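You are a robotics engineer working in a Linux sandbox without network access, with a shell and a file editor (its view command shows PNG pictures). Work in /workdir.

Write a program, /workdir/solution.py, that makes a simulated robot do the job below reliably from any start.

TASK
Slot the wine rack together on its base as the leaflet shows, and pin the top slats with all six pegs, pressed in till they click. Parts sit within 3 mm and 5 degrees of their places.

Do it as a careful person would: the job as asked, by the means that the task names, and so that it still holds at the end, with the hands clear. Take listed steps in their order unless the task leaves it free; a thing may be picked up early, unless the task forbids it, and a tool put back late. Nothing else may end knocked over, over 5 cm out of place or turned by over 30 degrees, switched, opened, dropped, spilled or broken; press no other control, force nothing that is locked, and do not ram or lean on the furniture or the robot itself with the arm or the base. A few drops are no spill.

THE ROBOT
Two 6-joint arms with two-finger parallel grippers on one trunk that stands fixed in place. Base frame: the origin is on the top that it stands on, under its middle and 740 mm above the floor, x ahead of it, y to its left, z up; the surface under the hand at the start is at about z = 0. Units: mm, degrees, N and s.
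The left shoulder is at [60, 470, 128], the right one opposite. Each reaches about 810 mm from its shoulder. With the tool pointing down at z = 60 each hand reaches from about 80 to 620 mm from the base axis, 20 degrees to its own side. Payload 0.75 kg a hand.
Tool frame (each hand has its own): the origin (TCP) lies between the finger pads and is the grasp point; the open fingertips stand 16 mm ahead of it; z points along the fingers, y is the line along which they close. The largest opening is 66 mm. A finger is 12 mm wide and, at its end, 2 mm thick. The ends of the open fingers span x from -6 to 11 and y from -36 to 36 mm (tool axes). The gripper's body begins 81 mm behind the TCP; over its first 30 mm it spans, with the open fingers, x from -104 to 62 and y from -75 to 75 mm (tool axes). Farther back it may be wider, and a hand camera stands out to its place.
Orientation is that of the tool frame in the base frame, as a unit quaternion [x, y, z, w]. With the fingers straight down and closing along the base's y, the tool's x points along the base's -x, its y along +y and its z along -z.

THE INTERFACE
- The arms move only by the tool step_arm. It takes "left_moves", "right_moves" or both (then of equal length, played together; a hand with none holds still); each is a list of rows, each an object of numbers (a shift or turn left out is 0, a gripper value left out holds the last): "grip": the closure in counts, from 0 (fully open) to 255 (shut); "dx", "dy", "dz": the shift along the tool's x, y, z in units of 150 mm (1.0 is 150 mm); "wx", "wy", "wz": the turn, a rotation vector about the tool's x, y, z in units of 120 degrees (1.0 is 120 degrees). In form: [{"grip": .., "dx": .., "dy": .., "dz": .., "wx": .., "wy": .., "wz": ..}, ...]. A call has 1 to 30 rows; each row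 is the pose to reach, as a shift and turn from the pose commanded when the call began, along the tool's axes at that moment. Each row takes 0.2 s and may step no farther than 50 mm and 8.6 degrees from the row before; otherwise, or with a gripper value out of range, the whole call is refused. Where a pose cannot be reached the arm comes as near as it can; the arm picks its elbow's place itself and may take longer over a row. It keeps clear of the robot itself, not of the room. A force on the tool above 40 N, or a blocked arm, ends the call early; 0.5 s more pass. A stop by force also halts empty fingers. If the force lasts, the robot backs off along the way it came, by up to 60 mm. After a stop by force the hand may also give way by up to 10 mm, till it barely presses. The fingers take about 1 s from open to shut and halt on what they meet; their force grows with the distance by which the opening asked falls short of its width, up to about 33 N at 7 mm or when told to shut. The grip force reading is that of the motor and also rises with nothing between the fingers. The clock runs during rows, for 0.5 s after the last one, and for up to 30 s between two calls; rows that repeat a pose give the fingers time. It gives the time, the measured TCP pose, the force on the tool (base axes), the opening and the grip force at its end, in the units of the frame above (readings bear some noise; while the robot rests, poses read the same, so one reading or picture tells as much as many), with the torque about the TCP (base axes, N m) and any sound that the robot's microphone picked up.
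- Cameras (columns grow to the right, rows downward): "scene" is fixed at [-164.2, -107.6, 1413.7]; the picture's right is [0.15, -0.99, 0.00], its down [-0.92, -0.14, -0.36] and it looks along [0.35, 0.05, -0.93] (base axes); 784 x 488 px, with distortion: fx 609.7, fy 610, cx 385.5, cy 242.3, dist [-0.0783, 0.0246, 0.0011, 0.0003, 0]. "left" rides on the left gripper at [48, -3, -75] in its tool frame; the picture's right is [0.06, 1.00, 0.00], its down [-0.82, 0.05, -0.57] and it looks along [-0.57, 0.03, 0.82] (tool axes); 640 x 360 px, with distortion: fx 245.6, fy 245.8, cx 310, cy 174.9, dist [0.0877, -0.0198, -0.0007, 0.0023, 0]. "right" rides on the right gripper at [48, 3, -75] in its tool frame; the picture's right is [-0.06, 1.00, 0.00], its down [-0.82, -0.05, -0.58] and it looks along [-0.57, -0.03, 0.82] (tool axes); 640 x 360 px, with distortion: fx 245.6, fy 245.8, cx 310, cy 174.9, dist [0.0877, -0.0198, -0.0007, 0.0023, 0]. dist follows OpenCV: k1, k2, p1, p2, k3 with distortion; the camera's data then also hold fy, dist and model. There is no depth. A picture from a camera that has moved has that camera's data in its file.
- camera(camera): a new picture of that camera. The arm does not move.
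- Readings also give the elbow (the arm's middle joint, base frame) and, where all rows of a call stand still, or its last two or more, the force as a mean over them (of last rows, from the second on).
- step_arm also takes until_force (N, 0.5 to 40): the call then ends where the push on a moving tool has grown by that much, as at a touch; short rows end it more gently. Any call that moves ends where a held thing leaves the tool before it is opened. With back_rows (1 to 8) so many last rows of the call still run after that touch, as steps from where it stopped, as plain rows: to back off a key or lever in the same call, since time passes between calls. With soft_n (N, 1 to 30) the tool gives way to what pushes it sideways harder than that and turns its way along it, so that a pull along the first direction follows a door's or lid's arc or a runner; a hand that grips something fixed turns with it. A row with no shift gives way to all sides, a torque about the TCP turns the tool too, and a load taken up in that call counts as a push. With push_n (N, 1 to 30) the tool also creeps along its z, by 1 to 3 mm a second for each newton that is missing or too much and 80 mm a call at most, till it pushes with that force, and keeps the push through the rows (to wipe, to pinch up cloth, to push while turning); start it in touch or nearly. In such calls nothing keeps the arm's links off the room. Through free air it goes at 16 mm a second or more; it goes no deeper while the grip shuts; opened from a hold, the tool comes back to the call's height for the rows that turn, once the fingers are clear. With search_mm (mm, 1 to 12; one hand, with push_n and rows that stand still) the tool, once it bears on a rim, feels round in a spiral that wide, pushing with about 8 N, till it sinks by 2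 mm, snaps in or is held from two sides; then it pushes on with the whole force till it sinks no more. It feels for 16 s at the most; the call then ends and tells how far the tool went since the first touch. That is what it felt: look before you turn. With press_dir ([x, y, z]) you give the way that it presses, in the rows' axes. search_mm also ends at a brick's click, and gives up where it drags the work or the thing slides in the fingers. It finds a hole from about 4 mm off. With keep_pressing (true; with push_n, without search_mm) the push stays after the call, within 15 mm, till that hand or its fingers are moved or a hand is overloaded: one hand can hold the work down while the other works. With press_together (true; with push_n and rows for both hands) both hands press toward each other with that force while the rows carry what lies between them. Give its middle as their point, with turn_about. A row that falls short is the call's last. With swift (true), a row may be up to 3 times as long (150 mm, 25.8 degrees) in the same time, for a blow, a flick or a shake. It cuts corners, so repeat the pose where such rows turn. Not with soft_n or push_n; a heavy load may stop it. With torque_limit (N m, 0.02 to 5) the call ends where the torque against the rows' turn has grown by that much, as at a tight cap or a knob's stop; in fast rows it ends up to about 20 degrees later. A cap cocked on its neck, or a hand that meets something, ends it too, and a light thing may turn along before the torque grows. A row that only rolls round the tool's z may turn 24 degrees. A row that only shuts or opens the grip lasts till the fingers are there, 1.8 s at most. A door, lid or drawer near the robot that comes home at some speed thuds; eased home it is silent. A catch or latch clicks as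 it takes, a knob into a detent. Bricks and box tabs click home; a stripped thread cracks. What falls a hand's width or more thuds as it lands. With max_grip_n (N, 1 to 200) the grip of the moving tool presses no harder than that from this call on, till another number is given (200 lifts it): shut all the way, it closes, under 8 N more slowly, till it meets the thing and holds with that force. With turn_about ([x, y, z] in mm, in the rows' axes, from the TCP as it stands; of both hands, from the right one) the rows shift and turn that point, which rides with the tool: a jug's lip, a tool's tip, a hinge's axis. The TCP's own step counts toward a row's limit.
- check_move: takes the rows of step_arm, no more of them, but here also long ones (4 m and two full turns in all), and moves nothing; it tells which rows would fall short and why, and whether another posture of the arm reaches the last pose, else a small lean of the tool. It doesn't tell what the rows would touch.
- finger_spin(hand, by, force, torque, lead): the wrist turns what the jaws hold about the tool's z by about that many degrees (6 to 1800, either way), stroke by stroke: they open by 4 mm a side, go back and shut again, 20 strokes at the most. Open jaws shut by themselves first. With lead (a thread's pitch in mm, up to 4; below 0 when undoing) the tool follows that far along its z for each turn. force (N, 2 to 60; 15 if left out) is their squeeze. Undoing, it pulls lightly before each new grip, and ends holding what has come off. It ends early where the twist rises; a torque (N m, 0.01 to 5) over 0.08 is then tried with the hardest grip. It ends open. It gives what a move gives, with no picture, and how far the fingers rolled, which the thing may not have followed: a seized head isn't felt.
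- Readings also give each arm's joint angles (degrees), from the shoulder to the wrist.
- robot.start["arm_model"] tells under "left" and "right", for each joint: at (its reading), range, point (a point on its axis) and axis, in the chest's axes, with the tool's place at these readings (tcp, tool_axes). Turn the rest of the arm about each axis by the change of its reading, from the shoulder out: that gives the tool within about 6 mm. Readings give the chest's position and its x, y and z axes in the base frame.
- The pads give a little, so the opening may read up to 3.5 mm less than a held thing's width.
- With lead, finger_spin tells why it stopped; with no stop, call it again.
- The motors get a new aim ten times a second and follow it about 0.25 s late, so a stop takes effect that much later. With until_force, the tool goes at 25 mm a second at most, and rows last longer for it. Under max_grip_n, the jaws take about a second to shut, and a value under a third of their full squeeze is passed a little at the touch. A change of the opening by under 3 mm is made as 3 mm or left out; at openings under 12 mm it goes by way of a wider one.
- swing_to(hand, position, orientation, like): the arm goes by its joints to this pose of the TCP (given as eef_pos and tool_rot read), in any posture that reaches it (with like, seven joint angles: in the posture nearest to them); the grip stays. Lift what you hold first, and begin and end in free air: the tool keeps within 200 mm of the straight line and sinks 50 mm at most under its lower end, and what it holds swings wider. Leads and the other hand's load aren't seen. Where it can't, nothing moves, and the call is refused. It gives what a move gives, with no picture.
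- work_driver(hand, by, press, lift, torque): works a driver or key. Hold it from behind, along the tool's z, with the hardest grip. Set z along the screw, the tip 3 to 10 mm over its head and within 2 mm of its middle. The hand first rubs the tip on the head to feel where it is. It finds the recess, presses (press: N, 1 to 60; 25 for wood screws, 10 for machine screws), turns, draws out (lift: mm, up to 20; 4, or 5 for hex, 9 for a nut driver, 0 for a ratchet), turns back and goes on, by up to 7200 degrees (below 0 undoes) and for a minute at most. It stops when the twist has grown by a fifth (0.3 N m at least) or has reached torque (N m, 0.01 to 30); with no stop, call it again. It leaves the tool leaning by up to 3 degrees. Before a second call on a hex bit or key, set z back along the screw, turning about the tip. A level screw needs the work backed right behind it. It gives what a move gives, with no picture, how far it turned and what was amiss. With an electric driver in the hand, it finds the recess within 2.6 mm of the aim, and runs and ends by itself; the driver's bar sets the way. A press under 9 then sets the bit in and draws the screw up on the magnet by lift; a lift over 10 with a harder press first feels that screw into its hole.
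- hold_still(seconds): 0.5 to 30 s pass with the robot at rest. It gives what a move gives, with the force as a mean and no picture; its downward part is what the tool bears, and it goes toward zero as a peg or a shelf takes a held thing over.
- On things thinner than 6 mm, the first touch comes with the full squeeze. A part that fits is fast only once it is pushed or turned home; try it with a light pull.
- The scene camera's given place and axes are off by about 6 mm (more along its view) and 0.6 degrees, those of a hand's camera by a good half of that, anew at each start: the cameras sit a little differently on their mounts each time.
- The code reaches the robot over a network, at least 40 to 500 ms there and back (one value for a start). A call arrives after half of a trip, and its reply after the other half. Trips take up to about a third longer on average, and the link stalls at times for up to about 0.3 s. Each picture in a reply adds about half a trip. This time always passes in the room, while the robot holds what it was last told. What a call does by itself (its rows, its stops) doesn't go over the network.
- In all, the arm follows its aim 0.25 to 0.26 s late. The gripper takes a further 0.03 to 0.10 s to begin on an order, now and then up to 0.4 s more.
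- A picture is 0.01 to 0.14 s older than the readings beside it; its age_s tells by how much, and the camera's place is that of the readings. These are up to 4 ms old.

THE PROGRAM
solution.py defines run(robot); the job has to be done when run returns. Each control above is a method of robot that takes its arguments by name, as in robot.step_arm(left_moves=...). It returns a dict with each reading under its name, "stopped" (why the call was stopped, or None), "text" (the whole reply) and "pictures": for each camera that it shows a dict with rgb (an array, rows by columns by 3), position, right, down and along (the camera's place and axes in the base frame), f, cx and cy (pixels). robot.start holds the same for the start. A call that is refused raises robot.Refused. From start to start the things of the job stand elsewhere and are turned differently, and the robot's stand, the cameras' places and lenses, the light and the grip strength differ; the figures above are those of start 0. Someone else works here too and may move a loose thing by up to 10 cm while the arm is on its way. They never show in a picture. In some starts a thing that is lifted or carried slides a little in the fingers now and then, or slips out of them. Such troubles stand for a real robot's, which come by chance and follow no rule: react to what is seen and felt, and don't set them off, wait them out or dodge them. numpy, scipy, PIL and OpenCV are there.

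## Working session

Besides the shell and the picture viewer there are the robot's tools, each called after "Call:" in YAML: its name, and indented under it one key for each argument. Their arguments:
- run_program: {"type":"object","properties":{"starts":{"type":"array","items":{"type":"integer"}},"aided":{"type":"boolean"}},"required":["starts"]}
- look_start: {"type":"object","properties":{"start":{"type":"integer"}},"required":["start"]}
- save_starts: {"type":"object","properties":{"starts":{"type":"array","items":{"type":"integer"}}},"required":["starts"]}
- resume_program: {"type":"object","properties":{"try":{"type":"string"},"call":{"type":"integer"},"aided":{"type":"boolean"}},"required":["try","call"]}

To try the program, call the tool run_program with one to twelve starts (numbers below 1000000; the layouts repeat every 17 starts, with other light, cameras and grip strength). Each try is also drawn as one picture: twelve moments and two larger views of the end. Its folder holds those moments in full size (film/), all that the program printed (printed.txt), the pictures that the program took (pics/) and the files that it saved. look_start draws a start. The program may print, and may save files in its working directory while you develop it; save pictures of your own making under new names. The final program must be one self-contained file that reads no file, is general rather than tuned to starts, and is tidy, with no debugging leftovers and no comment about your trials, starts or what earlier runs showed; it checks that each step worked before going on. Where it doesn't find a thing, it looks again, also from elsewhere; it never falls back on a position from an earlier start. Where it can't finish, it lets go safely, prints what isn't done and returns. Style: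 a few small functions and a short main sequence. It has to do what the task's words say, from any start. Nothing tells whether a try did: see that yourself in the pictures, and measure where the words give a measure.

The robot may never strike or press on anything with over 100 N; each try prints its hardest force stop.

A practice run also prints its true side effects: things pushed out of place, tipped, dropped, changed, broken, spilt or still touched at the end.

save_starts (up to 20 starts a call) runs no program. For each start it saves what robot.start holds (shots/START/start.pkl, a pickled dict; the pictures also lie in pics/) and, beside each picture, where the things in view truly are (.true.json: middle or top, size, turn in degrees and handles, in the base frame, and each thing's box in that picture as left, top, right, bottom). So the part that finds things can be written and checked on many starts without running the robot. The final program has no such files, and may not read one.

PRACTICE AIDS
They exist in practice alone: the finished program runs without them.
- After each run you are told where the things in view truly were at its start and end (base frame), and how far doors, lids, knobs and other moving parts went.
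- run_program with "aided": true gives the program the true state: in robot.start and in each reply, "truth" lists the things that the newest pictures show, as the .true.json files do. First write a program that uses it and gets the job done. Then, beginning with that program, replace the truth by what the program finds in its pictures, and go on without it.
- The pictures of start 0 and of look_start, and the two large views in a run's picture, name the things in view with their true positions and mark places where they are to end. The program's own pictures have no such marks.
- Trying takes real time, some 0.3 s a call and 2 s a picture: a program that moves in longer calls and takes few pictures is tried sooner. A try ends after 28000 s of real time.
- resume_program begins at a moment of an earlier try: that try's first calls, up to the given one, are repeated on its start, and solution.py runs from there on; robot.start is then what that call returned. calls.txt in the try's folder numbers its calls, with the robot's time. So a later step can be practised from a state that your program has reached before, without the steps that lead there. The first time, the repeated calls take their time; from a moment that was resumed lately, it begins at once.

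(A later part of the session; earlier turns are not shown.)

```bash
cd /workdir; cat src/d_vision.py
```

```text
# ---------------------------------------------------------------- seeing

def lookup(image, pixels):
    flat = pixels.reshape(-1, pixels.shape[-2], 2).astype(np.float32)
    found = cv2.remap(image, flat, None, cv2.INTER_LINEAR, borderMode=cv2.BORDER_REPLICATE)
    return found.reshape(pixels.shape[:-1] + image.shape[2:])


def ramp(value, low, high):
    return np.clip((value - low) / (high - low), 0, 1)


def hidden(eye, points, solids, margin=0.0):
    """Tells which points lie behind any of the posed solids."""
    out, along = np.zeros(len(points), bool), 0.02 + 0.96 * np.linspace(0, 1, 12) ** 1.5
    for solid, T in solids:
        into = inverse(T @ solid.T)
        p = apply(into, points)
        ray = apply(into, eye) - p + 1e-9
        a, b = (solid.low - margin - p) / ray, (solid.high + margin - p) / ray
        near, far = np.minimum(a, b), np.maximum(a, b)
        enter = np.maximum(np.maximum(near[:, 0], near[:, 1]), np.maximum(near[:, 2], 0))
        leave = np.minimum(np.minimum(far[:, 0], far[:, 1]), np.minimum(far[:, 2], 1))
        i = np.flatnonzero((leave > enter) & ~out)
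        if len(i):
            t = enter[i, None] + (leave - enter)[i, None] * along
            out[i] = solid.distance(p[i, None] + t[..., None] * ray[i, None]).min(1) < margin - 0.1
    return out


class Part:
    DOUBT = np.zeros(6)

    def __init__(self, kind):
        self.kind, self.T, self.slot, self.home = kind, None, None, False
        self.last_seen, self.plainness, self.failed_holds = None, 1.0, []

    def lose(self):
        self.last_seen, self.T, self.slot, self.home = copy.copy(self), None, None, False

    def fallen(self):
        return self.T[2, 2] < (-0.7 if self.kind is PEG else 0.7)

    def solids(self):
        return [(solid, self.T) for solid in self.kind.solids]

    def middle(self):
        return apply(self.T, self.kind.middle)

    def nudge(self, step):
        self.T = self.T @ twist(step)


class Sight:
    """A picture with its camera model."""
    DOUBT = np.array([0.3, 0.3, 0.3, 0.06, 0.06, 0.06])

    def __init__(self, owner, picture, arms):
        self.owner, self.q = owner, owner.posture_at(picture)
        self.postures = [(arm, arm.q, arm.width) for arm in arms]
        self.focal = np.array([picture['f'], picture['fy']], np.float32)
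        self.centre = np.array([picture['cx'], picture['cy']], np.float32)
        self.distortion = [float(k) for k in picture['dist'][:4]]
        self.image = cv2.GaussianBlur(picture['rgb'].astype(np.float32), (0, 0), 0.6)
        self.size, self.wobble = np.array(self.image.shape[1::-1]), np.eye(4)
        self.refresh()

    def nudge(self, step):
        self.wobble = self.wobble @ twist(step)
        self.refresh()

    def refresh(self):
        T, self.leverage = self.owner.camera(self.q)
        self.T = T @ self.wobble

    def pixels(self, local):
        depth = np.maximum(local[..., 2], 1)
        x, y = local[..., 0] / depth, local[..., 1] / depth
        k1, k2, p1, p2 = self.distortion
        r = np.minimum(x * x + y * y, 2.6)
        a, xy = 1 + r * (k1 + k2 * r), 2 * x * y
        return np.stack([x * a + p1 * xy + p2 * (r + 2 * x * x),
                         y * a + p2 * xy + p1 * (r + 2 * y * y)], -1) * self.focal + self.centre

    def project(self, points):
        return self.pixels(apply(inverse(self.T).astype(points.dtype), points))

    def shows(self, pixels, border=3):
        u, v = pixels[..., 0], pixels[..., 1]
        return (u > border) & (v > border) & (u < self.size[0] - 1 - border) & (v < self.size[1] - 1 - border)

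    def table_colours(self):
        x, y = combinations(np.arange(150, 550, 10.0), np.arange(-550, 551, 10.0))
        pixels = self.project(np.c_[x, y, 0 * x])
        colours = lookup(self.image, pixels)[self.shows(pixels)]
        return colours[(colours[:, 1] > 70) & (colours[:, 1] < 220)]

    def classify(self, table):
        """Maps how much each pixel looks like light wood, dark wood and bare table."""
        smooth = cv2.GaussianBlur(self.image, (0, 0), 0.7)
        red, green, blue = cv2.split(cv2.log((smooth + 10) / (table + 10).astype(np.float32)))
        redness, yellowness = red - green, green - blue
        glare, sheen, gloom = ramp(smooth[..., 0], 225, 245), ramp(green, -0.5, 0), 1 - ramp(green, -0.7, -0.3)
        light = ramp(yellowness - 0.5 * np.maximum(redness, 0) + 0.05 * glare - 0.06 * gloom, 0.07, 0.15)
        dark = ramp(redness + 0.045 * sheen, 0.05, 0.11) * ramp(redness - yellowness, 0.02, 0.08 - 0.02 * sheen)
        dark *= 1 - light
        rest, burnt = 1 - light - dark, 0.5 * ramp(smooth[..., 1], 245, 253)  # burnt out, it may be wood or table
        self.classes = cv2.merge([light + rest * burnt, dark, rest * (1 - burnt) * ramp(green, -0.9, -0.65)])

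    def trace(self, parts, others=()):
        """For each part, the edge samples that this camera can see."""
        self.refresh()
        facing = [self.facing_edges(part) for part in parts]
        points = np.vstack([apply(p.T, E[:, :3] + 0.4 * unit(E[:, 6:9] + E[:, 9:12])) for p, E in zip(parts, facing)])
        eye = self.T[:3, 3]
        clear = ~hidden(eye, points, self.robot_solids(), 1.5)
        clear[clear] = ~hidden(eye, points[clear], [s for part in [*parts, *others] for s in part.solids()])
        groups = np.split(clear, np.cumsum([len(E) for E in facing])[:-1])
        return [Trace(self, part, E[keep]) for part, E, keep in zip(parts, facing, groups) if keep.sum() > 3]

    def robot_solids(self):
        solids = [solid for arm, q, opening in self.postures for solid in arm.solids(q, opening)]
        return [(hull, T) for hull, T in solids if hull.distance(apply(inverse(T), self.T[:3, 3])) > 4]

    def silhouette(self, points):
        """A mask of the pixels that a convex thing covers."""
        local, mask = apply(inverse(self.T), points), np.zeros(self.image.shape[:2], np.uint8)
        if (local[:, 2] > 10).any():
            outline = cv2.convexHull(np.round(self.pixels(local[local[:, 2] > 10])).astype(np.int32))
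            cv2.polylines(cv2.fillConvexPoly(mask, outline, 1), [outline], True, 1, 4)
        return mask > 0

    def facing_edges(self, part):
        E, A = part.kind.edges, inverse(self.T) @ part.T
        view = unit(inverse(A)[:3, 3] - E[:, :3])
        one, other = (view * E[:, 6:9]).sum(1), (view * E[:, 9:12]).sum(1)
        outline = (one > 0) != (other > 0)
        crease = ((E[:, 6:9] * E[:, 9:12]).sum(1) < 0.8) & (np.minimum(one, other) > 0.1)
        local = apply(A, E[:, :3])
        return np.c_[E, outline][(outline | crease) & (local[:, 2] > 20) & self.shows(self.pixels(local))]


class Trace:
    """The visible edges of one part in one picture."""

    def __init__(self, sight, part, edges):
        self.sight, self.part, self.edges = sight, part, edges
        self.outline, self.across, self.matched = edges[:, 13], np.abs(edges[:, 3]) < 0.7, 0 * edges[:, 0]
        self.place()

    def place(self):
        E, pixels = self.edges, self.sight.pixels
        self.A = inverse(self.sight.T) @ self.part.T
        self.local, R = apply(self.A, E[:, :3]), self.A[:3, :3].T
        self.at = pixels(self.local)
        along = pixels(self.local + 0.5 * E[:, 3:6] @ R) - self.at
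        outward = pixels(self.local + 0.2 * (E[:, 6:9] + E[:, 9:12]) @ R) - self.at
        normal = unit(along)[:, ::-1] * [1, -1]
        self.normal = normal * np.where((outward * normal).sum(1) < 0, -1, 1)[:, None]
        self.weight = np.minimum(norm(along) * E[:, 12] / 2, 1.5)

    def evidence(self, moves, reach):
        """How well the edges would lie on the picture after each of these moves in the camera's axes."""
        pick = slice(None, None, 1 + len(self.edges) * len(moves) // 40000)
        moves = moves.astype(np.float32)
        at = self.sight.pixels(self.local[pick].astype(np.float32) @ np.swapaxes(moves[:, :3, :3], 1, 2)
                               + moves[:, None, :3, 3])
        step = (reach * self.normal[pick]).astype(np.float32)
        anything, colour = np.ones(3, 'f'), np.eye(3, dtype='f')[self.part.kind.colour]
        change = np.abs(lookup(self.sight.image, at - step) - lookup(self.sight.image, at + step)) @ anything
        inner, outer = (lookup(self.sight.classes, at + k * step) for k in (-1, 1))
        edge = outer @ anything * change / (change + 60) + outer @ (anything - colour) * self.outline[pick]
        score = inner @ colour * edge - 0.3 * inner @ (anything - colour)
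        return (score * self.sight.shows(at, 0)) @ self.weight[pick] * pick.step

    def match(self, spread):
        """Distances to the nearest fitting edges in the picture, and how clear those are."""
        reach = int(np.ceil(2.5 * spread)) + 3
        steps = np.arange(-reach, reach + 1)
        normal = self.normal[:, None]
        line, beside = self.at[:, None] + steps[:, None] * normal, 1.2 * normal[..., ::-1] * [-1, 1]
        colours = sum(lookup(self.sight.image, line + k * beside) for k in (-1, 0, 1)) / 3
        slope = norm(colours[:, 2:] - colours[:, :-2])
        contrast = (slope / ((colours[:, 2:] + colours[:, :-2]).sum(2) / 4 + 40))[:, 1:-1] ** 2
        inside = lookup(self.sight.classes, line[:, 2:-2] - 2 * normal)[..., self.part.kind.colour]
        peak = (slope[:, 1:-1] >= slope[:, :-2]) & (slope[:, 1:-1] > slope[:, 2:])
        clarity = contrast / (contrast + 0.01) * (0.15 + 0.85 * inside) * peak
        best = (clarity * np.exp(-0.5 * (steps[2:-2] / (spread + 0.5)) ** 2)).argmax(1)
        row = np.arange(len(best))
        a, m, c = slope[row, best], slope[row, best + 1], slope[row, best + 2]
        fine = np.clip(0.5 * (a - c) / np.minimum(a - 2 * m + c, -1e-6), -0.5, 0.5)
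        return steps[2:-2][best] + fine, clarity[row, best]

    def equations(self, spread):
        """Normal equations for a small twist of the part in its own axes."""
        self.place()
        error, clarity = self.match(spread)
        weight = self.weight * clarity / (1 + (error / (0.6 * spread)) ** 2)
        self.matched = self.weight * (np.abs(error) < 1) * ramp(clarity, 0.05, 0.3)
        moved = self.sight.pixels(self.local + 0.1 * self.A[:3, :3].T[:, None])
        slope = 10 * ((moved - self.at) * self.normal).sum(2).T
        J = np.c_[slope, np.radians(np.cross(self.edges[:, :3], slope))]
        return J.T * weight @ J, J.T @ (weight * error)


def best_step(score, covariance, reaches, samples):
    """Searches the likely steps for the one that scores best, at ever finer scales."""
    best = centre = np.zeros(len(covariance))
    for reach in reaches:
        steps = RANDOM.multivariate_normal(centre, covariance, samples, method='eigh', check_valid='ignore')
        steps[:2] = best, centre
        elite = steps[np.argsort(-score(steps, reach))[:samples // 16]]
        best, centre = elite[0], elite[:len(elite) // 2].mean(0)
        covariance = 0.8 * (elite - centre).T @ (elite - centre) / len(elite) + 0.1 * covariance
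    return best


class Belief:
    """A Kalman filter over the cameras' true geometry and the poses of all parts."""

    def __init__(self, things):
        ends = np.cumsum([len(thing.DOUBT) for thing in things])
        self.slots = {thing: np.arange(end - len(thing.DOUBT), end) for thing, end in zip(things, ends)}
        self.P, self.strayed = np.zeros((ends[-1], ends[-1])), np.zeros(ends[-1])
        for thing in things:
            self.forget(thing, np.diag(thing.DOUBT ** 2))

    def covariance(self, thing):
        return self.P[np.ix_(self.slots[thing], self.slots[thing])]

    def forget(self, thing, covariance):
        i = self.slots[thing]
        self.P[i], self.P[:, i], self.strayed[i] = 0, 0, 0
        self.P[np.ix_(i, i)] = covariance + 1e-5 * np.eye(len(i))

    def push(self, thing, step):
        thing.nudge(step)
        self.strayed = self.strayed.copy()
        self.strayed[self.slots[thing]] += step

    def loosen(self, parts, doubt, frame):
        """Allows for the parts having moved together by about doubt, in the axes of frame."""
        G = np.zeros((len(self.P), 6))
        for part in parts:
            G[self.slots[part]] = carry_over(inverse(frame) @ part.T) * doubt
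        self.P = self.P + G @ G.T

    def update(self, traces, spreads, keep=True):
        """Fits everything to the traced edges; with keep, the filter also grows surer."""
        sights = list(dict.fromkeys(trace.sight for trace in traces))
        known = len(self.P)
        slots = {**self.slots, **{s: known + 6 * k + np.arange(6) for k, s in enumerate(sights)}}
        prior = np.diag(np.r_[np.zeros(known), np.tile(Sight.DOUBT ** -2, len(sights))])
        prior[:known, :known] = np.linalg.inv(self.P)
        total = np.r_[self.strayed, np.ravel([untwist(s.wobble) for s in sights])]
        for spread in spreads:
            H, b = prior.copy(), -prior @ total
            for trace in traces:
                h, g = trace.equations(spread)
                back = -carry_over(trace.A)
                J = np.c_[np.eye(6), back, back @ trace.sight.leverage] / spread
                i = np.r_[slots[trace.part], slots[trace.sight], slots[trace.sight.owner]]
                H[np.ix_(i, i)] += J.T @ h @ J
                b[i] += J.T @ g / spread
            step = np.linalg.solve(H, b)
            total += step
            for thing, i in slots.items():
                if getattr(thing, 'T', True) is not None:
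                    thing.nudge(step[i])
        self.strayed = total[:known] * (not keep)
        if keep:
            P = np.linalg.inv(H)[:known, :known]
            self.P = (P + P.T) / 2


def agreement(traces, parts=None):
    """The share of the traced edges, or of these parts', that was found in the pictures, and their amount."""
    traces = [trace for trace in traces if parts is None or trace.part in parts]
    amount = sum(trace.weight.sum() for trace in traces)
    return sum(trace.matched.sum() for trace in traces) / (amount + 1e-9), amount


def likeness(traces, parts=None):
    """Like agreement, but the edges across a part, which alone show a shift along it, have to fit as well."""
    share, amount = agreement(traces, parts)
    found, sought = 5 + sum(np.array([trace.matched, trace.weight]) @ trace.across
                            for trace in traces if parts is None or trace.part in parts) + np.zeros(2)
    return min(share, 1.25 * found / sought), amount
```

```bash
cd /workdir; cat src/e_find.py
```

```text
# ---------------------------------------------------------------- finding parts on the table

CELL, CORNER, CELLS = 3.0, np.array([-60.0, -696.0]), (284, 464)


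def unexplained(sight, known):
    """The picture's class maps without what the robot and the known parts account for."""
    sight.refresh()
    classes = sight.classes.copy()
    for part in known:
        classes[sight.silhouette(apply(part.T, part.kind.points)), :BARE] = 0
    for hull, T in sight.robot_solids():
        classes[sight.silhouette(apply(T, hull.corners))] = 0
    return classes


def votes(sights, maps, colour, level):
    """From -1 to 1 for each cell at this height: is it filled with this colour, as seen from all sides?"""
    x, y = np.meshgrid(*((np.arange(n // 4) * 4 + 1.5) * CELL + c for n, c in zip(CELLS, CORNER)))
    total = np.zeros(CELLS[::-1] + (3,), np.float32)
    for sight, classes in zip(sights, maps):
        local = apply(inverse(sight.T), np.dstack([x, y, 0 * x + level])).astype(np.float32)
        sharpness = cv2.resize(np.minimum(sight.focal[0] / norm(local), 1) * (local[..., 2] > 0), CELLS)[..., None]
        total += sharpness * cv2.remap(classes, cv2.resize(sight.pixels(local), CELLS), None, cv2.INTER_LINEAR)
    return (total[..., colour] - total[..., BARE]) / (total.sum(2) + 0.4)


def stencils(kind, rest):
    """For a few heights, weights that reward the part's section and punish the space round it."""
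    reach = int(norm(apply(rest, kind.edges[:, :3])[:, :2]).max() / CELL) + 6
    x, y = np.meshgrid(*[np.arange(-reach, reach + 1) * CELL] * 2)
    top = apply(rest, kind.edges[:, :3])[:, 2].max()
    levels = (0.35 * top, 0.8 * top, top + 22)
    distances = [distance_to(kind.wood, apply(inverse(rest), np.dstack([x, y, 0 * x + z]))) for z in levels]
    near = cv2.dilate(np.uint8(np.minimum(*distances[:2]) < 0), np.ones((9, 9), np.uint8)) > 0
    out = []
    for level, distance in zip(levels, distances):
        inside, ring = distance < 0, near & (distance > 3)
        weights = inside / max(inside.sum(), 1) - 0.5 * ring / ring.sum()
        out.append((level, np.float32(weights * (0.4 if inside.any() else 0.2) * 1.4)))
    return out


def candidates(sights, known, kind, rest):
    """Likely poses of a part of this kind on the table, best first."""
    maps = [unexplained(sight, known) for sight in sights]
    layers = [(votes(sights, maps, kind.colour, level), weights) for level, weights in stencils(kind, rest)]
    headings = {PEG: range(0, 360, 15), LEAFLET: range(-130, -49, 3)}.get(kind, range(0, 180, 3))
    best, best_heading = np.full(CELLS[::-1], -9, np.float32), np.zeros(CELLS[::-1])
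    for heading in headings:
        score = 0
        for layer, weights in layers:
            M = cv2.getRotationMatrix2D((len(weights) // 2,) * 2, -heading, 1)
            score += cv2.filter2D(layer, -1, cv2.warpAffine(weights, M, weights.shape), borderType=cv2.BORDER_CONSTANT)
        best_heading[score > best] = heading
        best = np.maximum(best, score)
    j, i = np.nonzero((best == cv2.dilate(best, np.ones((7, 7), np.uint8))) & (best > 0.05))
    order = np.argsort(-best[j, i])[:40]
    i, j = i[order], j[order]
    return shift(CORNER[0] + CELL * i, CORNER[1] + CELL * j) @ turn('z', best_heading[j, i]) @ rest


def filling(sights, known, colour, points):
    """From -1 to 1 for each point: is it filled with this colour, going by the pictures in which nothing hides it?"""
    total, solids = np.zeros((len(points), 3)), [solid for part in known for solid in part.solids()]
    alike = [part for part in known if part.kind.colour == colour and part.kind is not LEAFLET]
    for sight in sights:
        maps = unexplained(sight, [])
        maps[..., colour] = unexplained(sight, alike)[..., colour]
        i = np.flatnonzero(total[:, BARE] < 1.5)
        local = apply(inverse(sight.T), points[i])
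        pixels = sight.pixels(local)
        shown = sight.shows(pixels) & (local[:, 2] > 20)
        i, seen = i[shown], maps[tuple(pixels[shown, ::-1].round().astype(int).T)]
        wood = seen[:, BARE] < 0.5
        seen[wood] *= ~hidden(sight.T[:3, 3], points[i[wood]], solids)[:, None]
        total[i] += seen
    share = (3 * total[:, colour] - 2 * total.sum(1)) / (total.sum(1) + 2)
    i = np.flatnonzero(total.sum(1) < 1)
    share[i] -= 0.5 * (Room(solids).gaps([(np.zeros((1, 3)), shift(*points[i].T), 0)], 0.0) < 0)
    return share.clip(-1)


def landings(sights, known, kind, place, count=8, cell=5.0):
    """Poses about this place, also tilted or on top of others, in which a part fills what is unexplained."""
    origin, shape = np.r_[place[:2] - 55 * cell, cell / 2], (110, 110, 56)
    points = origin + cell * np.stack(combinations(*map(range, shape)), 1)
    shares = filling(sights, known, kind.colour, points)
    volume = np.pad(shares.reshape(shape), 1, constant_values=-0.5)
    body = RANDOM.uniform(kind.low, kind.high, (300, 3))
    body = body[distance_to(kind.wood, body) < -1][:150] - kind.middle

    def score(poses):
        cells = (body @ np.swapaxes(poses[:, :3, :3], 1, 2) + poses[:, None, :3, 3] - origin) / cell + 1.5
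        return volume.take(np.ravel_multi_index(cells.astype(int).T, volume.shape, 'clip')).mean(0)

    odds = np.maximum(shares, 1e-6) ** 3
    x, y, z = RANDOM.choice(points, 20000, p=odds / odds.sum()).T
    heading, roll = RANDOM.uniform(0, 360, (2, len(x)))
    poses = shift(x, y, z) @ turn('z', heading) @ turn('y', RANDOM.normal(0, 30, len(x))) @ turn('x', roll)
    poses = poses[np.argsort(-score(poses))[:400]]
    for reach in np.linspace(1, 0.1, 120):
        moved = poses @ twist(reach * RANDOM.normal(0, [20, 5, 5, 20, 5, 5], (len(poses), 6)))
        poses = np.where((score(moved) > score(poses))[:, None, None], moved, poses)
    poses, best = poses[np.argsort(-score(poses))], []
    while len(poses) and len(best) < count:
        best.append(poses[0] @ shift(*-kind.middle))
        apart = inverse(poses[0]) @ poses
        poses = poses[(norm(apart[:, :3, 3]) > 20) | (np.abs(np.einsum('kii->ki', apart)).min(1) < 0.9)]
    return best


def overlap(part, others):
    """How deep the part reaches into any of the others."""
    return max([-distance_to(b.kind.solids, apply(inverse(b.T) @ a.T, a.kind.inner_points)).min()
                for other in others for a, b in ((part, other), (other, part))], default=-99)


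def remember(*things):
    return [(thing, dict(vars(thing))) for thing in things]


def restore(states):
    for thing, state in states:
        vars(thing).update(state)


class Scene:
    """The parts, the cameras, and what is believed about them."""

    def __init__(self, start):
        self.arms = [Arm('left', 1, start), Arm('right', -1, start)]
        self.overview = SceneCamera(start)
        self.parts = [Part(kind) for kind, count in (
            (BASE, 1), (HOLDER, 1), (DRILLED, 2), (NOTCHED, 2), (RAIL, 4), (SLAT, 3), (LEAFLET, 1), (PEG, 6))
            for _ in range(count)]
        self.base, self.table_colour = self.parts[0], {}
        self.belief, self.phantoms = Belief([*self.arms, self.overview, *self.parts]), []

    def known(self, but=()):
        return [part for part in self.parts if part.T is not None and part not in but]

    def missing(self):
        return [part for part in self.parts if part.T is None]

    def loose(self):
        return [part for part in self.known(self.fast()) if part.kind in HOLDS and not part.home]

    def rack(self):
        return [self.base] + [part for part in self.known() if part.slot is not None]

    def fast(self):
        """The parts that cannot be taken off the rack: pressed pegs, slats with a peg, planks with others on top."""
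        racked = self.rack()[1:]
        top = max((part.slot[2, 3] for part in racked), default=0)
        pinned = [part.slot[1, 3] for part in racked if part.kind is PEG]
        return [part for part in racked
                if {PEG: part.home, SLAT: part.slot[1, 3] in pinned}.get(part.kind, part.slot[2, 3] < top)]

    def solids(self, but=()):
        return [solid for part in self.known([*but, *(arm.load for arm in self.arms)]) for solid in part.solids()]

    def other(self, arm):
        return self.arms[arm is self.arms[0]]

    def room(self, arm, solids, other_at=None):
        """What this arm has to keep clear of; the other arm is taken to be parked unless its posture is given."""
        other = self.other(arm)
        if other_at is None:
            return Room(TABLE + FIXTURES + solids + other.solids(other.parked()))
        return Room(TABLE + FIXTURES + solids + other.solids(other_at) + (other.load.solids() if other.load else []))

    def set_down(self, part, T, doubt):
        """Takes the part to be resting at about T."""
        part.T = part.kind.righted(T)
        self.belief.forget(part, 0)
        self.slide([part], doubt)

    def unsettle(self, part, doubt):
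        """Allows for the part having shifted and tipped by about doubt."""
        self.belief.loosen([part], doubt * np.array([1.5, 1, 1, 2, 0.7, 0.7]), part.T @ shift(*part.kind.middle))

    def slide(self, parts, doubt):
        """Allows for the parts having slid over the table together by about doubt."""
        heading = 120 / norm(parts[0].kind.high - parts[0].kind.low)
        self.belief.loosen(parts, doubt * np.array([1, 1, 0.01, 0.005, 0.005, heading]), shift(*parts[0].middle()))

    def jiggle(self, doubt):
        """Allows for the play in the rack's joints: planks tip sideways, slats slide along."""
        for part in self.rack()[1:]:
            play = (0.3, 0.05, 0.03, 0.05, 0.01, 0.02) if part.kind is SLAT else (0.05, 0.05, 0.02, 0.12, 0.01, 0.02)
            self.belief.loosen([part], doubt * np.array(play), part.T)

    def traces(self, sights, parts):
        return [trace for sight in sights if parts for trace in sight.trace(parts, self.known(parts))]

    def realign(self, parts, sights, reaches, covariance=None, samples=200, vague=20):
        """Moves doubtful parts together to where they fit these pictures best, and tells how well."""
        traces = sorted(self.traces(sights, parts), key=lambda trace: -trace.weight.sum())[:4 + 2 * len(parts)]
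        frame = parts[0].T
        views = [inverse(trace.sight.T) @ frame for trace in traces]

        def score(steps, reach):
            moves = twist(steps)
            return sum(t.evidence(A @ moves @ inverse(A), reach) for t, A in zip(traces, views)) + np.zeros(len(steps))

        best = best_step(score, self.belief.covariance(parts[0]) if covariance is None else covariance, reaches, samples)
        for part in parts:
            part.T = frame @ twist(best) @ inverse(frame) @ part.T
        return score(best[None], 1.5)[0] / (agreement(traces)[1] + vague)

    def learn_colours(self, sights):
        for owner in (*self.arms, self.overview):
            colours = np.vstack([sight.table_colours() for sight in sights if sight.owner is owner])
            redness = colours[:, 0] / colours[:, 1]
            self.table_colour[owner] = np.median(colours[redness < np.percentile(redness, 50)], 0)
        for sight in sights:
            sight.classify(self.table_colour[sight.owner])

    def calibrate(self, owner, sights):
        """Learns a camera's true geometry from its pictures of the known parts; tells how well they fit then."""
        for share, reaches in ((1.0, (14, 12, 10, 8, 6)), (0.1, (6, 5, 4, 3, 2, 2))):
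            traces = self.traces(sights, self.known())
            step = best_step(lambda steps, reach: sum(t.evidence(twist(-steps @ t.sight.leverage.T), reach)
                                                      for t in traces) + np.zeros(len(steps)),
                             share * self.belief.covariance(owner), reaches, 400)
            self.belief.push(owner, step)
        self.belief.update(self.traces(sights, self.known()), (3, 2, 2), keep=False)
        traces = self.traces(sights, self.known())
        self.belief.update(traces, (1.5, 1, 1), keep=False)
        return agreement(traces)[0]

    def find_base(self, sights):
        """Places the base by the overview alone."""
        overviews, guesses = [sight for sight in sights if sight.owner is self.overview], [(0, None)]
        for source in (overviews, sights):
            for T in candidates(source, [], BASE, BASE.rest)[:4]:
                self.set_down(self.base, T, 15.0)
                guesses.append((self.realign([self.base], overviews[-2:], (6, 4, 2.5, 1.5)), self.base.T))
        self.base.T = max(guesses, key=lambda guess: guess[0])[1]
        if self.base.T is not None:
            self.set_down(self.base, self.base.T, 15.0)
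            self.belief.update(self.traces(overviews, [self.base]), (2, 1, 1))

    def calibrate_arms(self, sights):
        """Calibrates both arms on the base or, where that shows too poorly, on all that the other cameras find."""
        self.find_base(sights)
        weak = [arm for arm in self.arms if not self.calibrate_surely(arm, sights, 0.7)]
        if weak:
            self.forget_parts()
            self.find([sight for sight in sights if sight.owner not in weak])
            weak = [arm for arm in weak if not self.calibrate_surely(arm, sights, 0.55)]
            self.forget_parts()
        return not weak

    def forget_parts(self):
        for part in self.parts:
            part.T = None

    def calibrate_surely(self, arm, sights, least):
        sights = [sight for sight in sights if sight.owner is arm]
        things = self.belief, self.overview, *self.known(), *self.arms, *sights
        before, tries = remember(*things), []
        while len(tries) < 5 and not any(fit > least + 0.05 for fit, _ in tries):
            tries.append((self.calibrate(arm, sights), remember(*things)))
            restore(before)
        fit, state = max(tries, key=lambda attempt: attempt[0])
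        if fit > least:
            restore(state)
            self.belief.update(self.traces(sights, self.known()), (1,))
        return fit > least

    def place_missing(self, missing, sights, rejected):
        """Puts each missing part on the best free candidate."""
        for kind in dict.fromkeys(part.kind for part in missing):
            found = iter(candidates(sights, self.known(), kind, kind.rest))
            for part in [part for part in missing if part.kind is kind]:
                if not any(self.try_candidate(part, T, self.near_enough(part, sights), rejected) for T in found):
                    part.T = None

    def near_enough(self, part, sights):
        return [sight for sight in sights if part.kind is not PEG or sight.owner is not self.overview]

    def place_lost(self, part, sights):
        """Puts a part where it fits best: where it was last seen, or standing, lying or leaning somewhere else."""
        kind, others, last, small = part.kind, self.known(), part.last_seen, part.kind is PEG
        sights = [copy.copy(sight) for sight in self.near_enough(part, sights)]
        alike = others if small else [other for other in self.loose() if other.kind.high[0] == kind.high[0]]
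        for sight in sights:
            sight.classes = unexplained(sight, alike)
        poses = [T for rest in kind.ways_to_land() for T in candidates(sights, others, kind, rest)[:3]]
        fits = [self.try_landing(part, T, 0.5, sights) for T in [last.T, *poses, *map(kind.end_for_end, poses * small)]]
        if kind in HOLDS and not small:
            fits += [self.try_landing(part, T, 5.0, sights) for T in landings(sights, others, kind, last.middle())]
            best = sorted(fits, key=lambda fit: -fit[0])[:4]
            fits += [self.try_landing(part, T, doubt, sights) for _, T in best for doubt in (2.0, 6.0)]
        worth, T = max(fits, key=lambda fit: fit[0])
        self.set_down(part, T, 2.0)
        self.unsettle(part, 0.3 if small else 2.0)
        if worth < (0.1 if small else 0.2) or not self.rests_well(part):
            part.T = None

    def try_landing(self, part, T, doubt, sights):
        """The best pose near T and its worth, which grows with how much of the part shows."""
        self.set_down(part, T, 4.0)
        self.unsettle(part, doubt)
        fit = self.realign([part], sights, (6, 4, 2.5, 1.5), samples=300, vague=20 if part.kind is PEG else 150)
        return fit * (1 if self.rests_well(part) else 0.6) * (1 - doubt / 100), part.T

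    def rests_well(self, part):
        """Tells whether the part neither floats nor reaches into anything but loose parts, which may have moved."""
        lowest = apply(part.T, part.kind.points)[:, 2].min()
        return (max(overlap(part, self.known([part, *self.loose()])), -lowest) < 5
                and max(overlap(part, self.known([part])), -lowest) > -20)

    def try_candidate(self, part, T, sights, rejected):
        part.T, small, fits = T, part.kind is PEG, []
        if any(kind is part.kind and norm(part.middle() - at) < 10 for kind, at in rejected):
            return False
        if overlap(part, self.known([part])) > (2.5 if small or part.kind is SLAT else 3.5):
            return False
        for T in [T] + [PEG.end_for_end(T)] * small:
            self.set_down(part, T, 6.0 if part.kind in (PEG, LEAFLET) else 2.5)
            fits.append((self.realign([part], sights, (4, 2.5, 1.5)), part.T))
        fit, T = max(fits, key=lambda fit: fit[0])
        self.set_down(part, T, 3.0)
        return not small or fit > 0.4 and overlap(part, self.known([part])) < 2.5

    def sort_boards(self, boards, sights):
        """Tells the drilled boards from the notched ones by their top edges."""
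        def fit(part, kind):
            guess = Part(kind)
            guess.T = part.T
            traces = [trace for sight in sights for trace in sight.trace([guess], self.known([part]))]
            for trace in traces:
                trace.equations(1)
            return agreement(traces)[0]

        kinds = sorted((part.kind for part in boards), key=lambda kind: kind is NOTCHED)
        for part, kind in zip(sorted(boards, key=lambda p: fit(p, NOTCHED) - fit(p, DRILLED)), kinds):
            part.kind = kind

    def recalibrate_overview(self, sights):
        self.belief.forget(self.overview, np.diag(self.overview.DOUBT ** 2) / 4)
        overviews = [sight for sight in sights if sight.owner is self.overview]
        self.calibrate(self.overview, overviews[-1:])
        self.belief.update(self.traces(overviews, self.known()), (1,))

    def find(self, sights):
        """Looks for all missing parts in these pictures: first the large ones, then the pegs."""
        for small in (False, True):
            wanted, rejected = [part for part in self.missing() if (part.kind is PEG) == small], list(self.phantoms)
            for part in wanted:
                if part.last_seen:
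                    self.place_lost(part, sights)
            self.sift(wanted, sights)
            for _ in range(4):
                missing = [part for part in wanted if part.T is None and (small or not part.last_seen)]
                self.place_missing(missing, sights, rejected)
                wrong = self.sift(missing, sights)
                rejected += wrong
                if not wrong:
                    break
        self.belief.update(self.traces(sights, self.known()), (1,))

    def sift(self, parts, sights):
        """Fits those of the parts that have just been placed, and takes back the ones that do not show there."""
        fresh, wrong = [part for part in parts if part.T is not None], []
        traces = self.fit_fresh(fresh, sights) if fresh else []
        for part in fresh:
            share, amount = likeness([t for t in traces if self.near_enough(part, [t.sight])], [part])
            if share < (0.53 if part.kind is PEG else 0.45) or amount < 15:
                wrong.append((part.kind, part.middle()))
                part.T = None
            elif part.last_seen and norm(part.middle() - part.last_seen.middle()) < 3:
                part.plainness *= 0.6
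        return wrong

    def fit_fresh(self, fresh, sights):
        self.belief.update(self.traces(sights, self.known()), (2, 1.5), keep=False)
        self.sort_boards([part for part in fresh if part.kind in (NOTCHED, DRILLED)], sights)
        for part in fresh:
            if part.kind is not PEG:
                self.realign([part], sights, (4, 2.5, 1.5), np.diag([15.0 ** 2, 0, 0, 0, 0, 0]), 64)
        traces = self.traces(sights, self.known())
        self.belief.update(traces, (1.5, 1, 1), keep=False)
        return traces

    def follow(self, sights, doubtful=()):
        """Follows all parts in new pictures; those that are no longer where they were count as missing."""
        for part in self.known(self.rack() + [arm.load for arm in self.arms]):
            self.slide([part], 0.15)
        self.slide(self.rack(), 0.3)
        self.jiggle(1.0)
        for arm in self.arms:
            self.belief.P[arm_joints := self.belief.slots[arm][:6], arm_joints] += 0.01 ** 2
        for part in doubtful:
            self.realign([part], sights, (6, 4, 2.5, 1.5))
        traces = self.traces(sights, self.known())
        self.belief.update(traces, (2.5, 1.5, 1, 1))
        astray = [part for part in self.known() if self.is_astray(part, traces)]
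        for part in astray:
            if part.slot is None or self.base not in astray:
                self.chase(part, sights)
        return traces

    def is_astray(self, part, traces):
        """Tells whether the part is not where it was thought to be. The base stands for all that is fast on it."""
        fast = self.fast()
        share, amount = likeness(traces, [part, *fast * (part is self.base)])
        if part.kind is PEG:
            return share < 0.22 * part.plainness and amount > 25 and not part.home
        return share < (0.15 if part in fast else 0.35) * part.plainness and amount > (100 if part in fast else 60)

    def chase(self, part, sights):
        """Seeks a part ever farther from where it was; if it is not there, it counts as missing."""
        group = self.rack() if part is self.base else [part]
        before = remember(self.belief, self.overview, *self.arms, *self.parts, *sights)
        holder = next((arm for arm in self.arms if arm.load is part), None)
        for far in (1, 4, 8)[:2 + (part is self.base)]:
            if holder:
                self.belief.loosen(group, [4 * far, 1, 4 * far, 2, 6 * far + 12 * (part.kind is PEG), 2], holder.pose())
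            elif part.slot is not None or part.fallen():
                self.unsettle(part, 2.5 * far)
            else:
                self.slide(group, 7.0 * (far if part is self.base else 1))
            self.realign(group, sights, (10, 7, 5, 3, 2, 1.5), samples=300 * far)
            traces = self.traces(sights, group)
            self.belief.update(traces, (2.5, 1.5, 1, 1))
            share, amount = likeness(traces)
            if share > 0.45 and amount > 15:
                part.home = part.home and (part in self.fast() or misfit(self, part, part.slot).max() < 3)
                return
            restore(before)
        if holder or part is self.base:
            part.plainness *= 0.8
            raise Trouble('the %s cannot be made out' % part.kind.name)
        part.lose()
```

```bash
cd /workdir; cat src/f_plan.py
```

```text
# ---------------------------------------------------------------- keeping clear

def cloud(hull, spacing):
    """Points spread over the skin of a convex solid."""
    corners = hull.corners
    points = (corners + np.linspace(0, 1, 41)[:, None, None, None] * (corners[:, None] - corners)).reshape(-1, 3)
    points = points[hull.distance(points) > -1]
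    return np.vstack([corners, points[np.unique(np.round(points / spacing), axis=0, return_index=True)[1]]])


FINGER_CLOUDS = [cloud(hull, 11) for hull in FINGERS]
HAND_CLOUDS = [cloud(hull, 14) for frame, hull in LINKS if frame == 5]
ARM_CLOUDS = [(frame, cloud(hull, 32)) for frame, hull in LINKS if 1 < frame < 5]
TABLE = [(box_hull((-60, -900, -300), (900, 900, -3)), np.eye(4))]
FIXTURES = [(box_hull(low, high), np.eye(4)) for low, high in (
    ((815, -900, 0), (900, 900, 900)), ((-300, 780, 0), (900, 900, 900)), ((-300, -900, 0), (900, -780, 900)),
    ((-300, -50, 0), (48, 50, 900)), ((-300, -200, 250), (0, 200, 900)))] + [
    (round_hull([(radius, 0), (radius, height)]), shift(60, y))
    for y in (470, -470) for radius, height in ((108, 12), (68, 78), (52, 160))]


def hand(tools, opening):
    """The pieces of a hand at these poses, fingers first, each as points, poses and extra room wanted."""
    fingers = [(points, tools @ shift(0, side * opening / 2), 0) for points, side in zip(FINGER_CLOUDS, (1, -1))]
    return fingers + [(points, tools, 3) for points in HAND_CLOUDS]


def bodies(arm, q, opening, load=None):
    """The moving pieces of an arm in these postures. Its load may slide down in the fingers."""
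    F = arm.frames(q)
    out = hand(F[5], opening) + [(points, F[frame], 10) for frame, points in ARM_CLOUDS]
    return out + [(load.kind.points, shift(0, 0, -slide) @ F[5] @ arm.grip, -slide / 4) for slide in (0, 36) if load]


class Room:
    """Posed solids to keep clear of."""

    def __init__(self, solids):
        self.solids = [solid for solid, _ in solids]
        self.into = inverse(np.array([T @ solid.T for solid, T in solids]))
        self.low, self.high = (np.array([[getattr(s, end)] for s in self.solids]) for end in ('low', 'high'))

    def gaps(self, pieces, enough=25.0):
        """How near the pieces come to anything, for each of their poses."""
        gap = np.full(len(pieces[0][1]), enough)
        for points, poses, extra in pieces:
            middle = (points.min(0) + points.max(0)) / 2
            local = (poses @ np.r_[middle, 1] @ np.swapaxes(self.into, 1, 2))[..., :3]
            rough = norm(local - np.clip(local, self.low, self.high)) - norm(points - middle).max() - extra
            for k in np.flatnonzero((rough < gap).any(1)):
                near = np.flatnonzero((rough[k] < gap) & (gap > 0))
                for i in np.array_split(near, 1 + len(near) // 1000):
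                    A = self.into[k] @ poses[i]
                    exact = self.solids[k].distance(points @ np.swapaxes(A[:, :3, :3], 1, 2) + A[:, None, :3, 3])
                    gap[i] = np.minimum(gap[i], exact.min(1) - extra)
        return gap


OWN_FOOT = Room([(round_hull([(r, -128), (r, top)]), np.eye(4)) for r, top in ((123, -35), (53, 48))])
LEVERS = np.array([10, 10, 8, 4, 5, 2.5])


def allowed(q, opening):
    """The robot keeps a hand away from the foot of its arm, and goes by its readings in that."""
    return OWN_FOOT.gaps(hand(chain(q)[5], opening), 1.0) > 0


def between(a, b, step=10.0):
    return np.linspace(a, b, 2 + int(norm((b - a) * LEVERS) / step))


def stopovers(arm, ends, spread, count=150):
    """Random postures above both ends of a way and in between."""
    far = RANDOM.uniform(0, 1, (count, 1, 1))
    moves = far * (RANDOM.normal(0, 45 * spread, (count, 2, 3)) + [0, 0, 220])
    backed = arm.frames(ends)[5] @ shift(0, 0, -100 * far[..., 0] * RANDOM.uniform(0, 1, (count, 2)))
    above = arm.solve(shift(*np.moveaxis(moves, -1, 0)) @ backed)
    first, last = np.where(np.isnan(above), ends, above).swapaxes(0, 1)
    q = (first + RANDOM.uniform(-0.1, 1.1, (3, count, 1)) * (last - first)).reshape(-1, 6)
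    q = np.vstack([*above, q + spread * RANDOM.normal([0, -12, -8, 0, 0, 0], [6, 14, 14, 8, 12, 15], q.shape)])
    return q[np.all((q > LOWEST) & (q < HIGHEST), 1)]


def way_out(arm, start, gaps):
    """Postures that lead from the start, by short steps, up and away to where there is more room."""
    way = [start]
    for _ in range(20):
        near = np.clip(way[-1] + 20 * unit(RANDOM.normal(size=(50, 6))) / LEVERS, LOWEST, HIGHEST)
        moved = arm.frames(near)[5][:, :3, 3] - arm.frames(start)[5][:3, 3]
        way.append(near[np.argmax(gaps(near) + 0.12 * norm(moved) + 0.06 * moved[:, 2])])
    return np.array(way[1:])


def shortest_way(nodes, passable):
    """Indices that lead from node 0 to node 1, trying each link only when it is wanted."""
    lengths, checked = norm((nodes[:, None] - nodes) * LEVERS) + 1, set()
    lengths[lengths > np.sort(lengths, 1)[:, :20].max(1, keepdims=True)] = np.inf
    for _ in range(150):
        before, way = dijkstra(lengths, directed=False, indices=1, return_predecessors=True)[1], [0]
        while before[way[-1]] >= 0:
            way.append(before[way[-1]])
        blocked = [link for link in zip(way, way[1:]) if link not in checked and not passable(*nodes[list(link)])]
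        checked.update(zip(way, way[1:]))
        if not blocked:
            return way[:len(way) * (len(way) > 1)]
        for a, b in blocked:
            lengths[a, b] = lengths[b, a] = np.inf


def cut_corners(way, passable):
    kept = [0]
    while kept[-1] < len(way) - 1:
        kept.append(next(k for k in range(len(way) - 1, kept[-1], -1)
                         if k == kept[-1] + 1 or passable(way[kept[-1]], way[k])))
    return way[kept]


def route(arm, goal, room, shunned=None):
    """Postures that lead the arm to the goal clear of the room, and its load clear of what is shunned.
    Less room is asked for near the two ends and near the ways out from them."""
    ends = np.array([arm.q, goal])

    def gaps(q):
        pieces = bodies(arm, q, arm.width, arm.load)
        return np.minimum(room.gaps(pieces), shunned.gaps(pieces[-1:]) if shunned else np.inf)

    def clear(q):
        away = norm((q[:, None] - tight) * LEVERS)
        wanted = np.minimum(0.7 * np.maximum(tight_gaps, 0) + 0.06 * away, tight_gaps + 0.4 * away).min(1)
        return (gaps(q) >= wanted.clip(max=21) - 1) & (allowed(q, arm.width) | (away[:, :2].min(1) < 25))

    def passable(a, b):
        return clear(between(a, b)).all()

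    if np.isnan(goal).any():
        raise NoWay('out of reach of the %s arm' % arm.name)
    tight, tight_gaps, outlets = ends, gaps(ends), ends
    if tight_gaps[1] < -2:
        raise NoWay('no room for the %s arm' % arm.name)
    if passable(*ends):
        return ends
    for spread in (0.7, 1.0, 1.0, 1.5, 2.0):
        q = stopovers(arm, outlets, spread)
        nodes = np.vstack([tight, q[clear(q)]])
        way = shortest_way(nodes, passable)
        if way:
            return cut_corners(nodes[way], passable)
        exits = np.array([way_out(arm, end, gaps) for end in ends])
        outlets, exits = exits[:, -1], exits.reshape(-1, 6)
        tight = np.vstack([ends, exits[gaps(exits) > min(4, gaps(ends).min())]])
        tight_gaps = gaps(tight)
    raise NoWay('no way for the %s arm' % arm.name)


# ---------------------------------------------------------------- choosing grasps

HOVER = 55.0


def backed_off(tool):
    """Where the empty hand comes from and goes back to."""
    return tool @ shift(12 * tool[..., 2, 0], 0, 12 * tool[..., 2, 2] - 38)


def lifted(tool):
    return shift(0, 0, HOVER) @ tool


def over_table(tools):
    """The tool poses, raised where the fingertips would meet the table."""
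    tips = tools[..., 2, :] @ np.array([(x, y, 16, 1) for x in TIP_X + TIP_WIDTH / 2 * np.array([-1, 1])
                                        for y in (-10, 10)]).T
    return shift(0, 0, np.maximum(1 - tips.min(-1), 0)) @ tools


def clears_table(tools, openings):
    return (tools[:, 2, 2] < 0.1) & (Room(TABLE).gaps(hand(over_table(tools), openings), 3.0) > 2.5)


class Holds:
    """Ways to hold one kind of part. Each family gives the fingertips' poses in the part's frame, the part's
    thickness there, the opening, the cost, and whether the hold is too rough for anything but moving the part."""

    def __init__(self, kind, *families):
        tools = np.vstack([family[0] for family in families]) @ shift(-TIP_X, 0, -16)
        columns = np.hstack([np.broadcast_arrays(*family[1:]) for family in families])
        room, pieces = Room([(solid, np.eye(4)) for solid in kind.solids]), hand(tools, columns[1])
        free = (room.gaps(pieces[:2]) > 0.6) & (room.gaps(pieces[2:]) > 3)
        self.tools, self.rough = tools[free], columns[3, free] > 0
        self.thickness, self.openings, self.costs = columns[:3, free]

    def suit(self, T):
        """Tells which holds keep the hand off the table for a part at T."""
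        return clears_table(T @ self.tools, self.openings)


def face_holds(kind, offsets):
    """Rails and boards are held well down their faces; where it is tight, nearer to the top and opened less."""
    x, lean, spin, way = combinations(offsets, np.arange(-60, 61, 10.0), (0, 180), range(3))
    depth, reach, opening, cost = np.array([(30, 16, 28, 0), (17, 16, 28, 1), (12, 11, 23, 3)])[way].T
    tips = pointing(x, 0, kind.high[2] - depth, 0, lean, spin) @ shift(0, 0, reach)
    return tips, 15, opening, (lean / 40) ** 2 + (x / 40) ** 2 + cost, False


def ear_holds(kind, notch_at):
    """One that lies flat is held by a corner, with one finger in the notch next to it."""
    end, lean, spin = combinations((-1, 1), np.arange(15, 61, 5.0), (0, 180))
    ear, (y, z) = kind.high[0] - notch_at - 8, TIP_WIDTH / 2 * np.array([f(np.radians(lean)) for f in (np.cos, np.sin)])
    tips = turn('x', -90) @ pointing(end * (kind.high[0] - ear / 2), y - 7, z - 6, -90, lean, spin)
    sides = [turn('z', a) @ T for a in (0, 180) for T in [np.eye(4), kind.flip][:1 + (kind in REVERSIBLE)]]
    return np.vstack([T @ tips for T in sides]), ear, ear + 8, np.tile((lean / 40) ** 2, len(sides)) + 6, True


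def slat_holds():
    x, lean, spin = combinations((-112, -90, -60, -30, 0, 30, 60, 90, 112), np.arange(-60, 61, 10.0), (0, 180))
    tips = pointing(x, 0, 2 + TIP_WIDTH / 2 * np.abs(np.sin(np.radians(lean))), 0, lean, spin)
    return tips, 40, 49, (lean / 40) ** 2 + (x / 40) ** 2, np.abs(x) > 60


def peg_holds():
    """Pegs are held by the head. Held askew, by the shaft or end to end, one can only be brought nearer."""
    ways = [(32.5, skew, 28, abs(skew) / 10) for skew in range(-20, 21, 10)]
    ways += [(15, skew, 22 + abs(skew) / 4, 2 + (skew / 30) ** 2) for skew in range(-60, 61, 10)]
    ways += [(19.5, skew, 50, 3 + abs(abs(skew) - 90) / 5) for skew in (-80, -70, 70, 80, 90)]
    way, back, lean, spin = combinations(range(len(ways)), (0, 180), np.arange(0, 56, 5.0), (0, 180))
    along, skew, opening, cost = np.array(ways)[way].T
    x, _, z = apply(PEG.rest, along[:, None] * [0, 0, 1]).T
    beyond = (z - 1.5 - TIP_WIDTH / 2 * np.sin(np.radians(lean))) / np.cos(np.radians(lean))
    tips = pointing(x, 0, z, 180 + skew + back, lean, spin) @ shift(0, 0, beyond)
    rough = (cost > 0) | (back > 0) | (lean < 10)
    return inverse(PEG.rest) @ tips, 16, opening, ((lean - 30 * ~rough) / 40) ** 2 + cost, rough


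HOLDS = {RAIL: Holds(RAIL, face_holds(RAIL, (-84, 0, 84)), ear_holds(RAIL, HALF_SPAN)),
         **{kind: Holds(kind, face_holds(kind, (-30, 0, 30)), ear_holds(kind, RAIL_GAP)) for kind in (NOTCHED, DRILLED)},
         SLAT: Holds(SLAT, slat_holds()), PEG: Holds(PEG, peg_holds())}


def rate(arm, tools, openings, room=None):
    """How awkward it is to come to each of these tool poses; infinite where it cannot be done."""
    shape, tools = tools.shape[:-2], tools.reshape(-1, 4, 4)
    q = arm.solve(np.array([tools, shift(0, 0, 14) @ tools, lifted(tools), backed_off(tools)]))
    cost = (6 / (np.minimum(q - LOWEST, HIGHEST - q).min(0) + 3)).sum(1) + np.ptp(q, axis=0).max(1) / 30
    able = np.ptp(q, axis=0).max(1) < 35
    if room and able.any():
        q, opening = q[:, able].reshape(-1, 6), np.tile(np.broadcast_to(openings, shape).ravel()[able], 4)
        gap = (room.gaps(bodies(arm, q, opening), 8.0) * allowed(q, opening)).reshape(4, -1).min(0)
        cost[able] += np.where(gap > 2.5, 2 / np.maximum(gap - 2, 0.5), np.inf)
    return np.where(able, cost, np.inf).reshape(shape)


def rate_holds(arm, kind, poses, room, chosen):
    """For each pose of a part and each hold, what it costs; holds not chosen are left infinite."""
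    holds = HOLDS[kind]
    costs = np.full((len(poses), len(holds.costs)), np.inf)
    costs[:, chosen] = rate(arm, poses[:, None] @ holds.tools[chosen], holds.openings[chosen], room)
    return costs + holds.costs / 2
```

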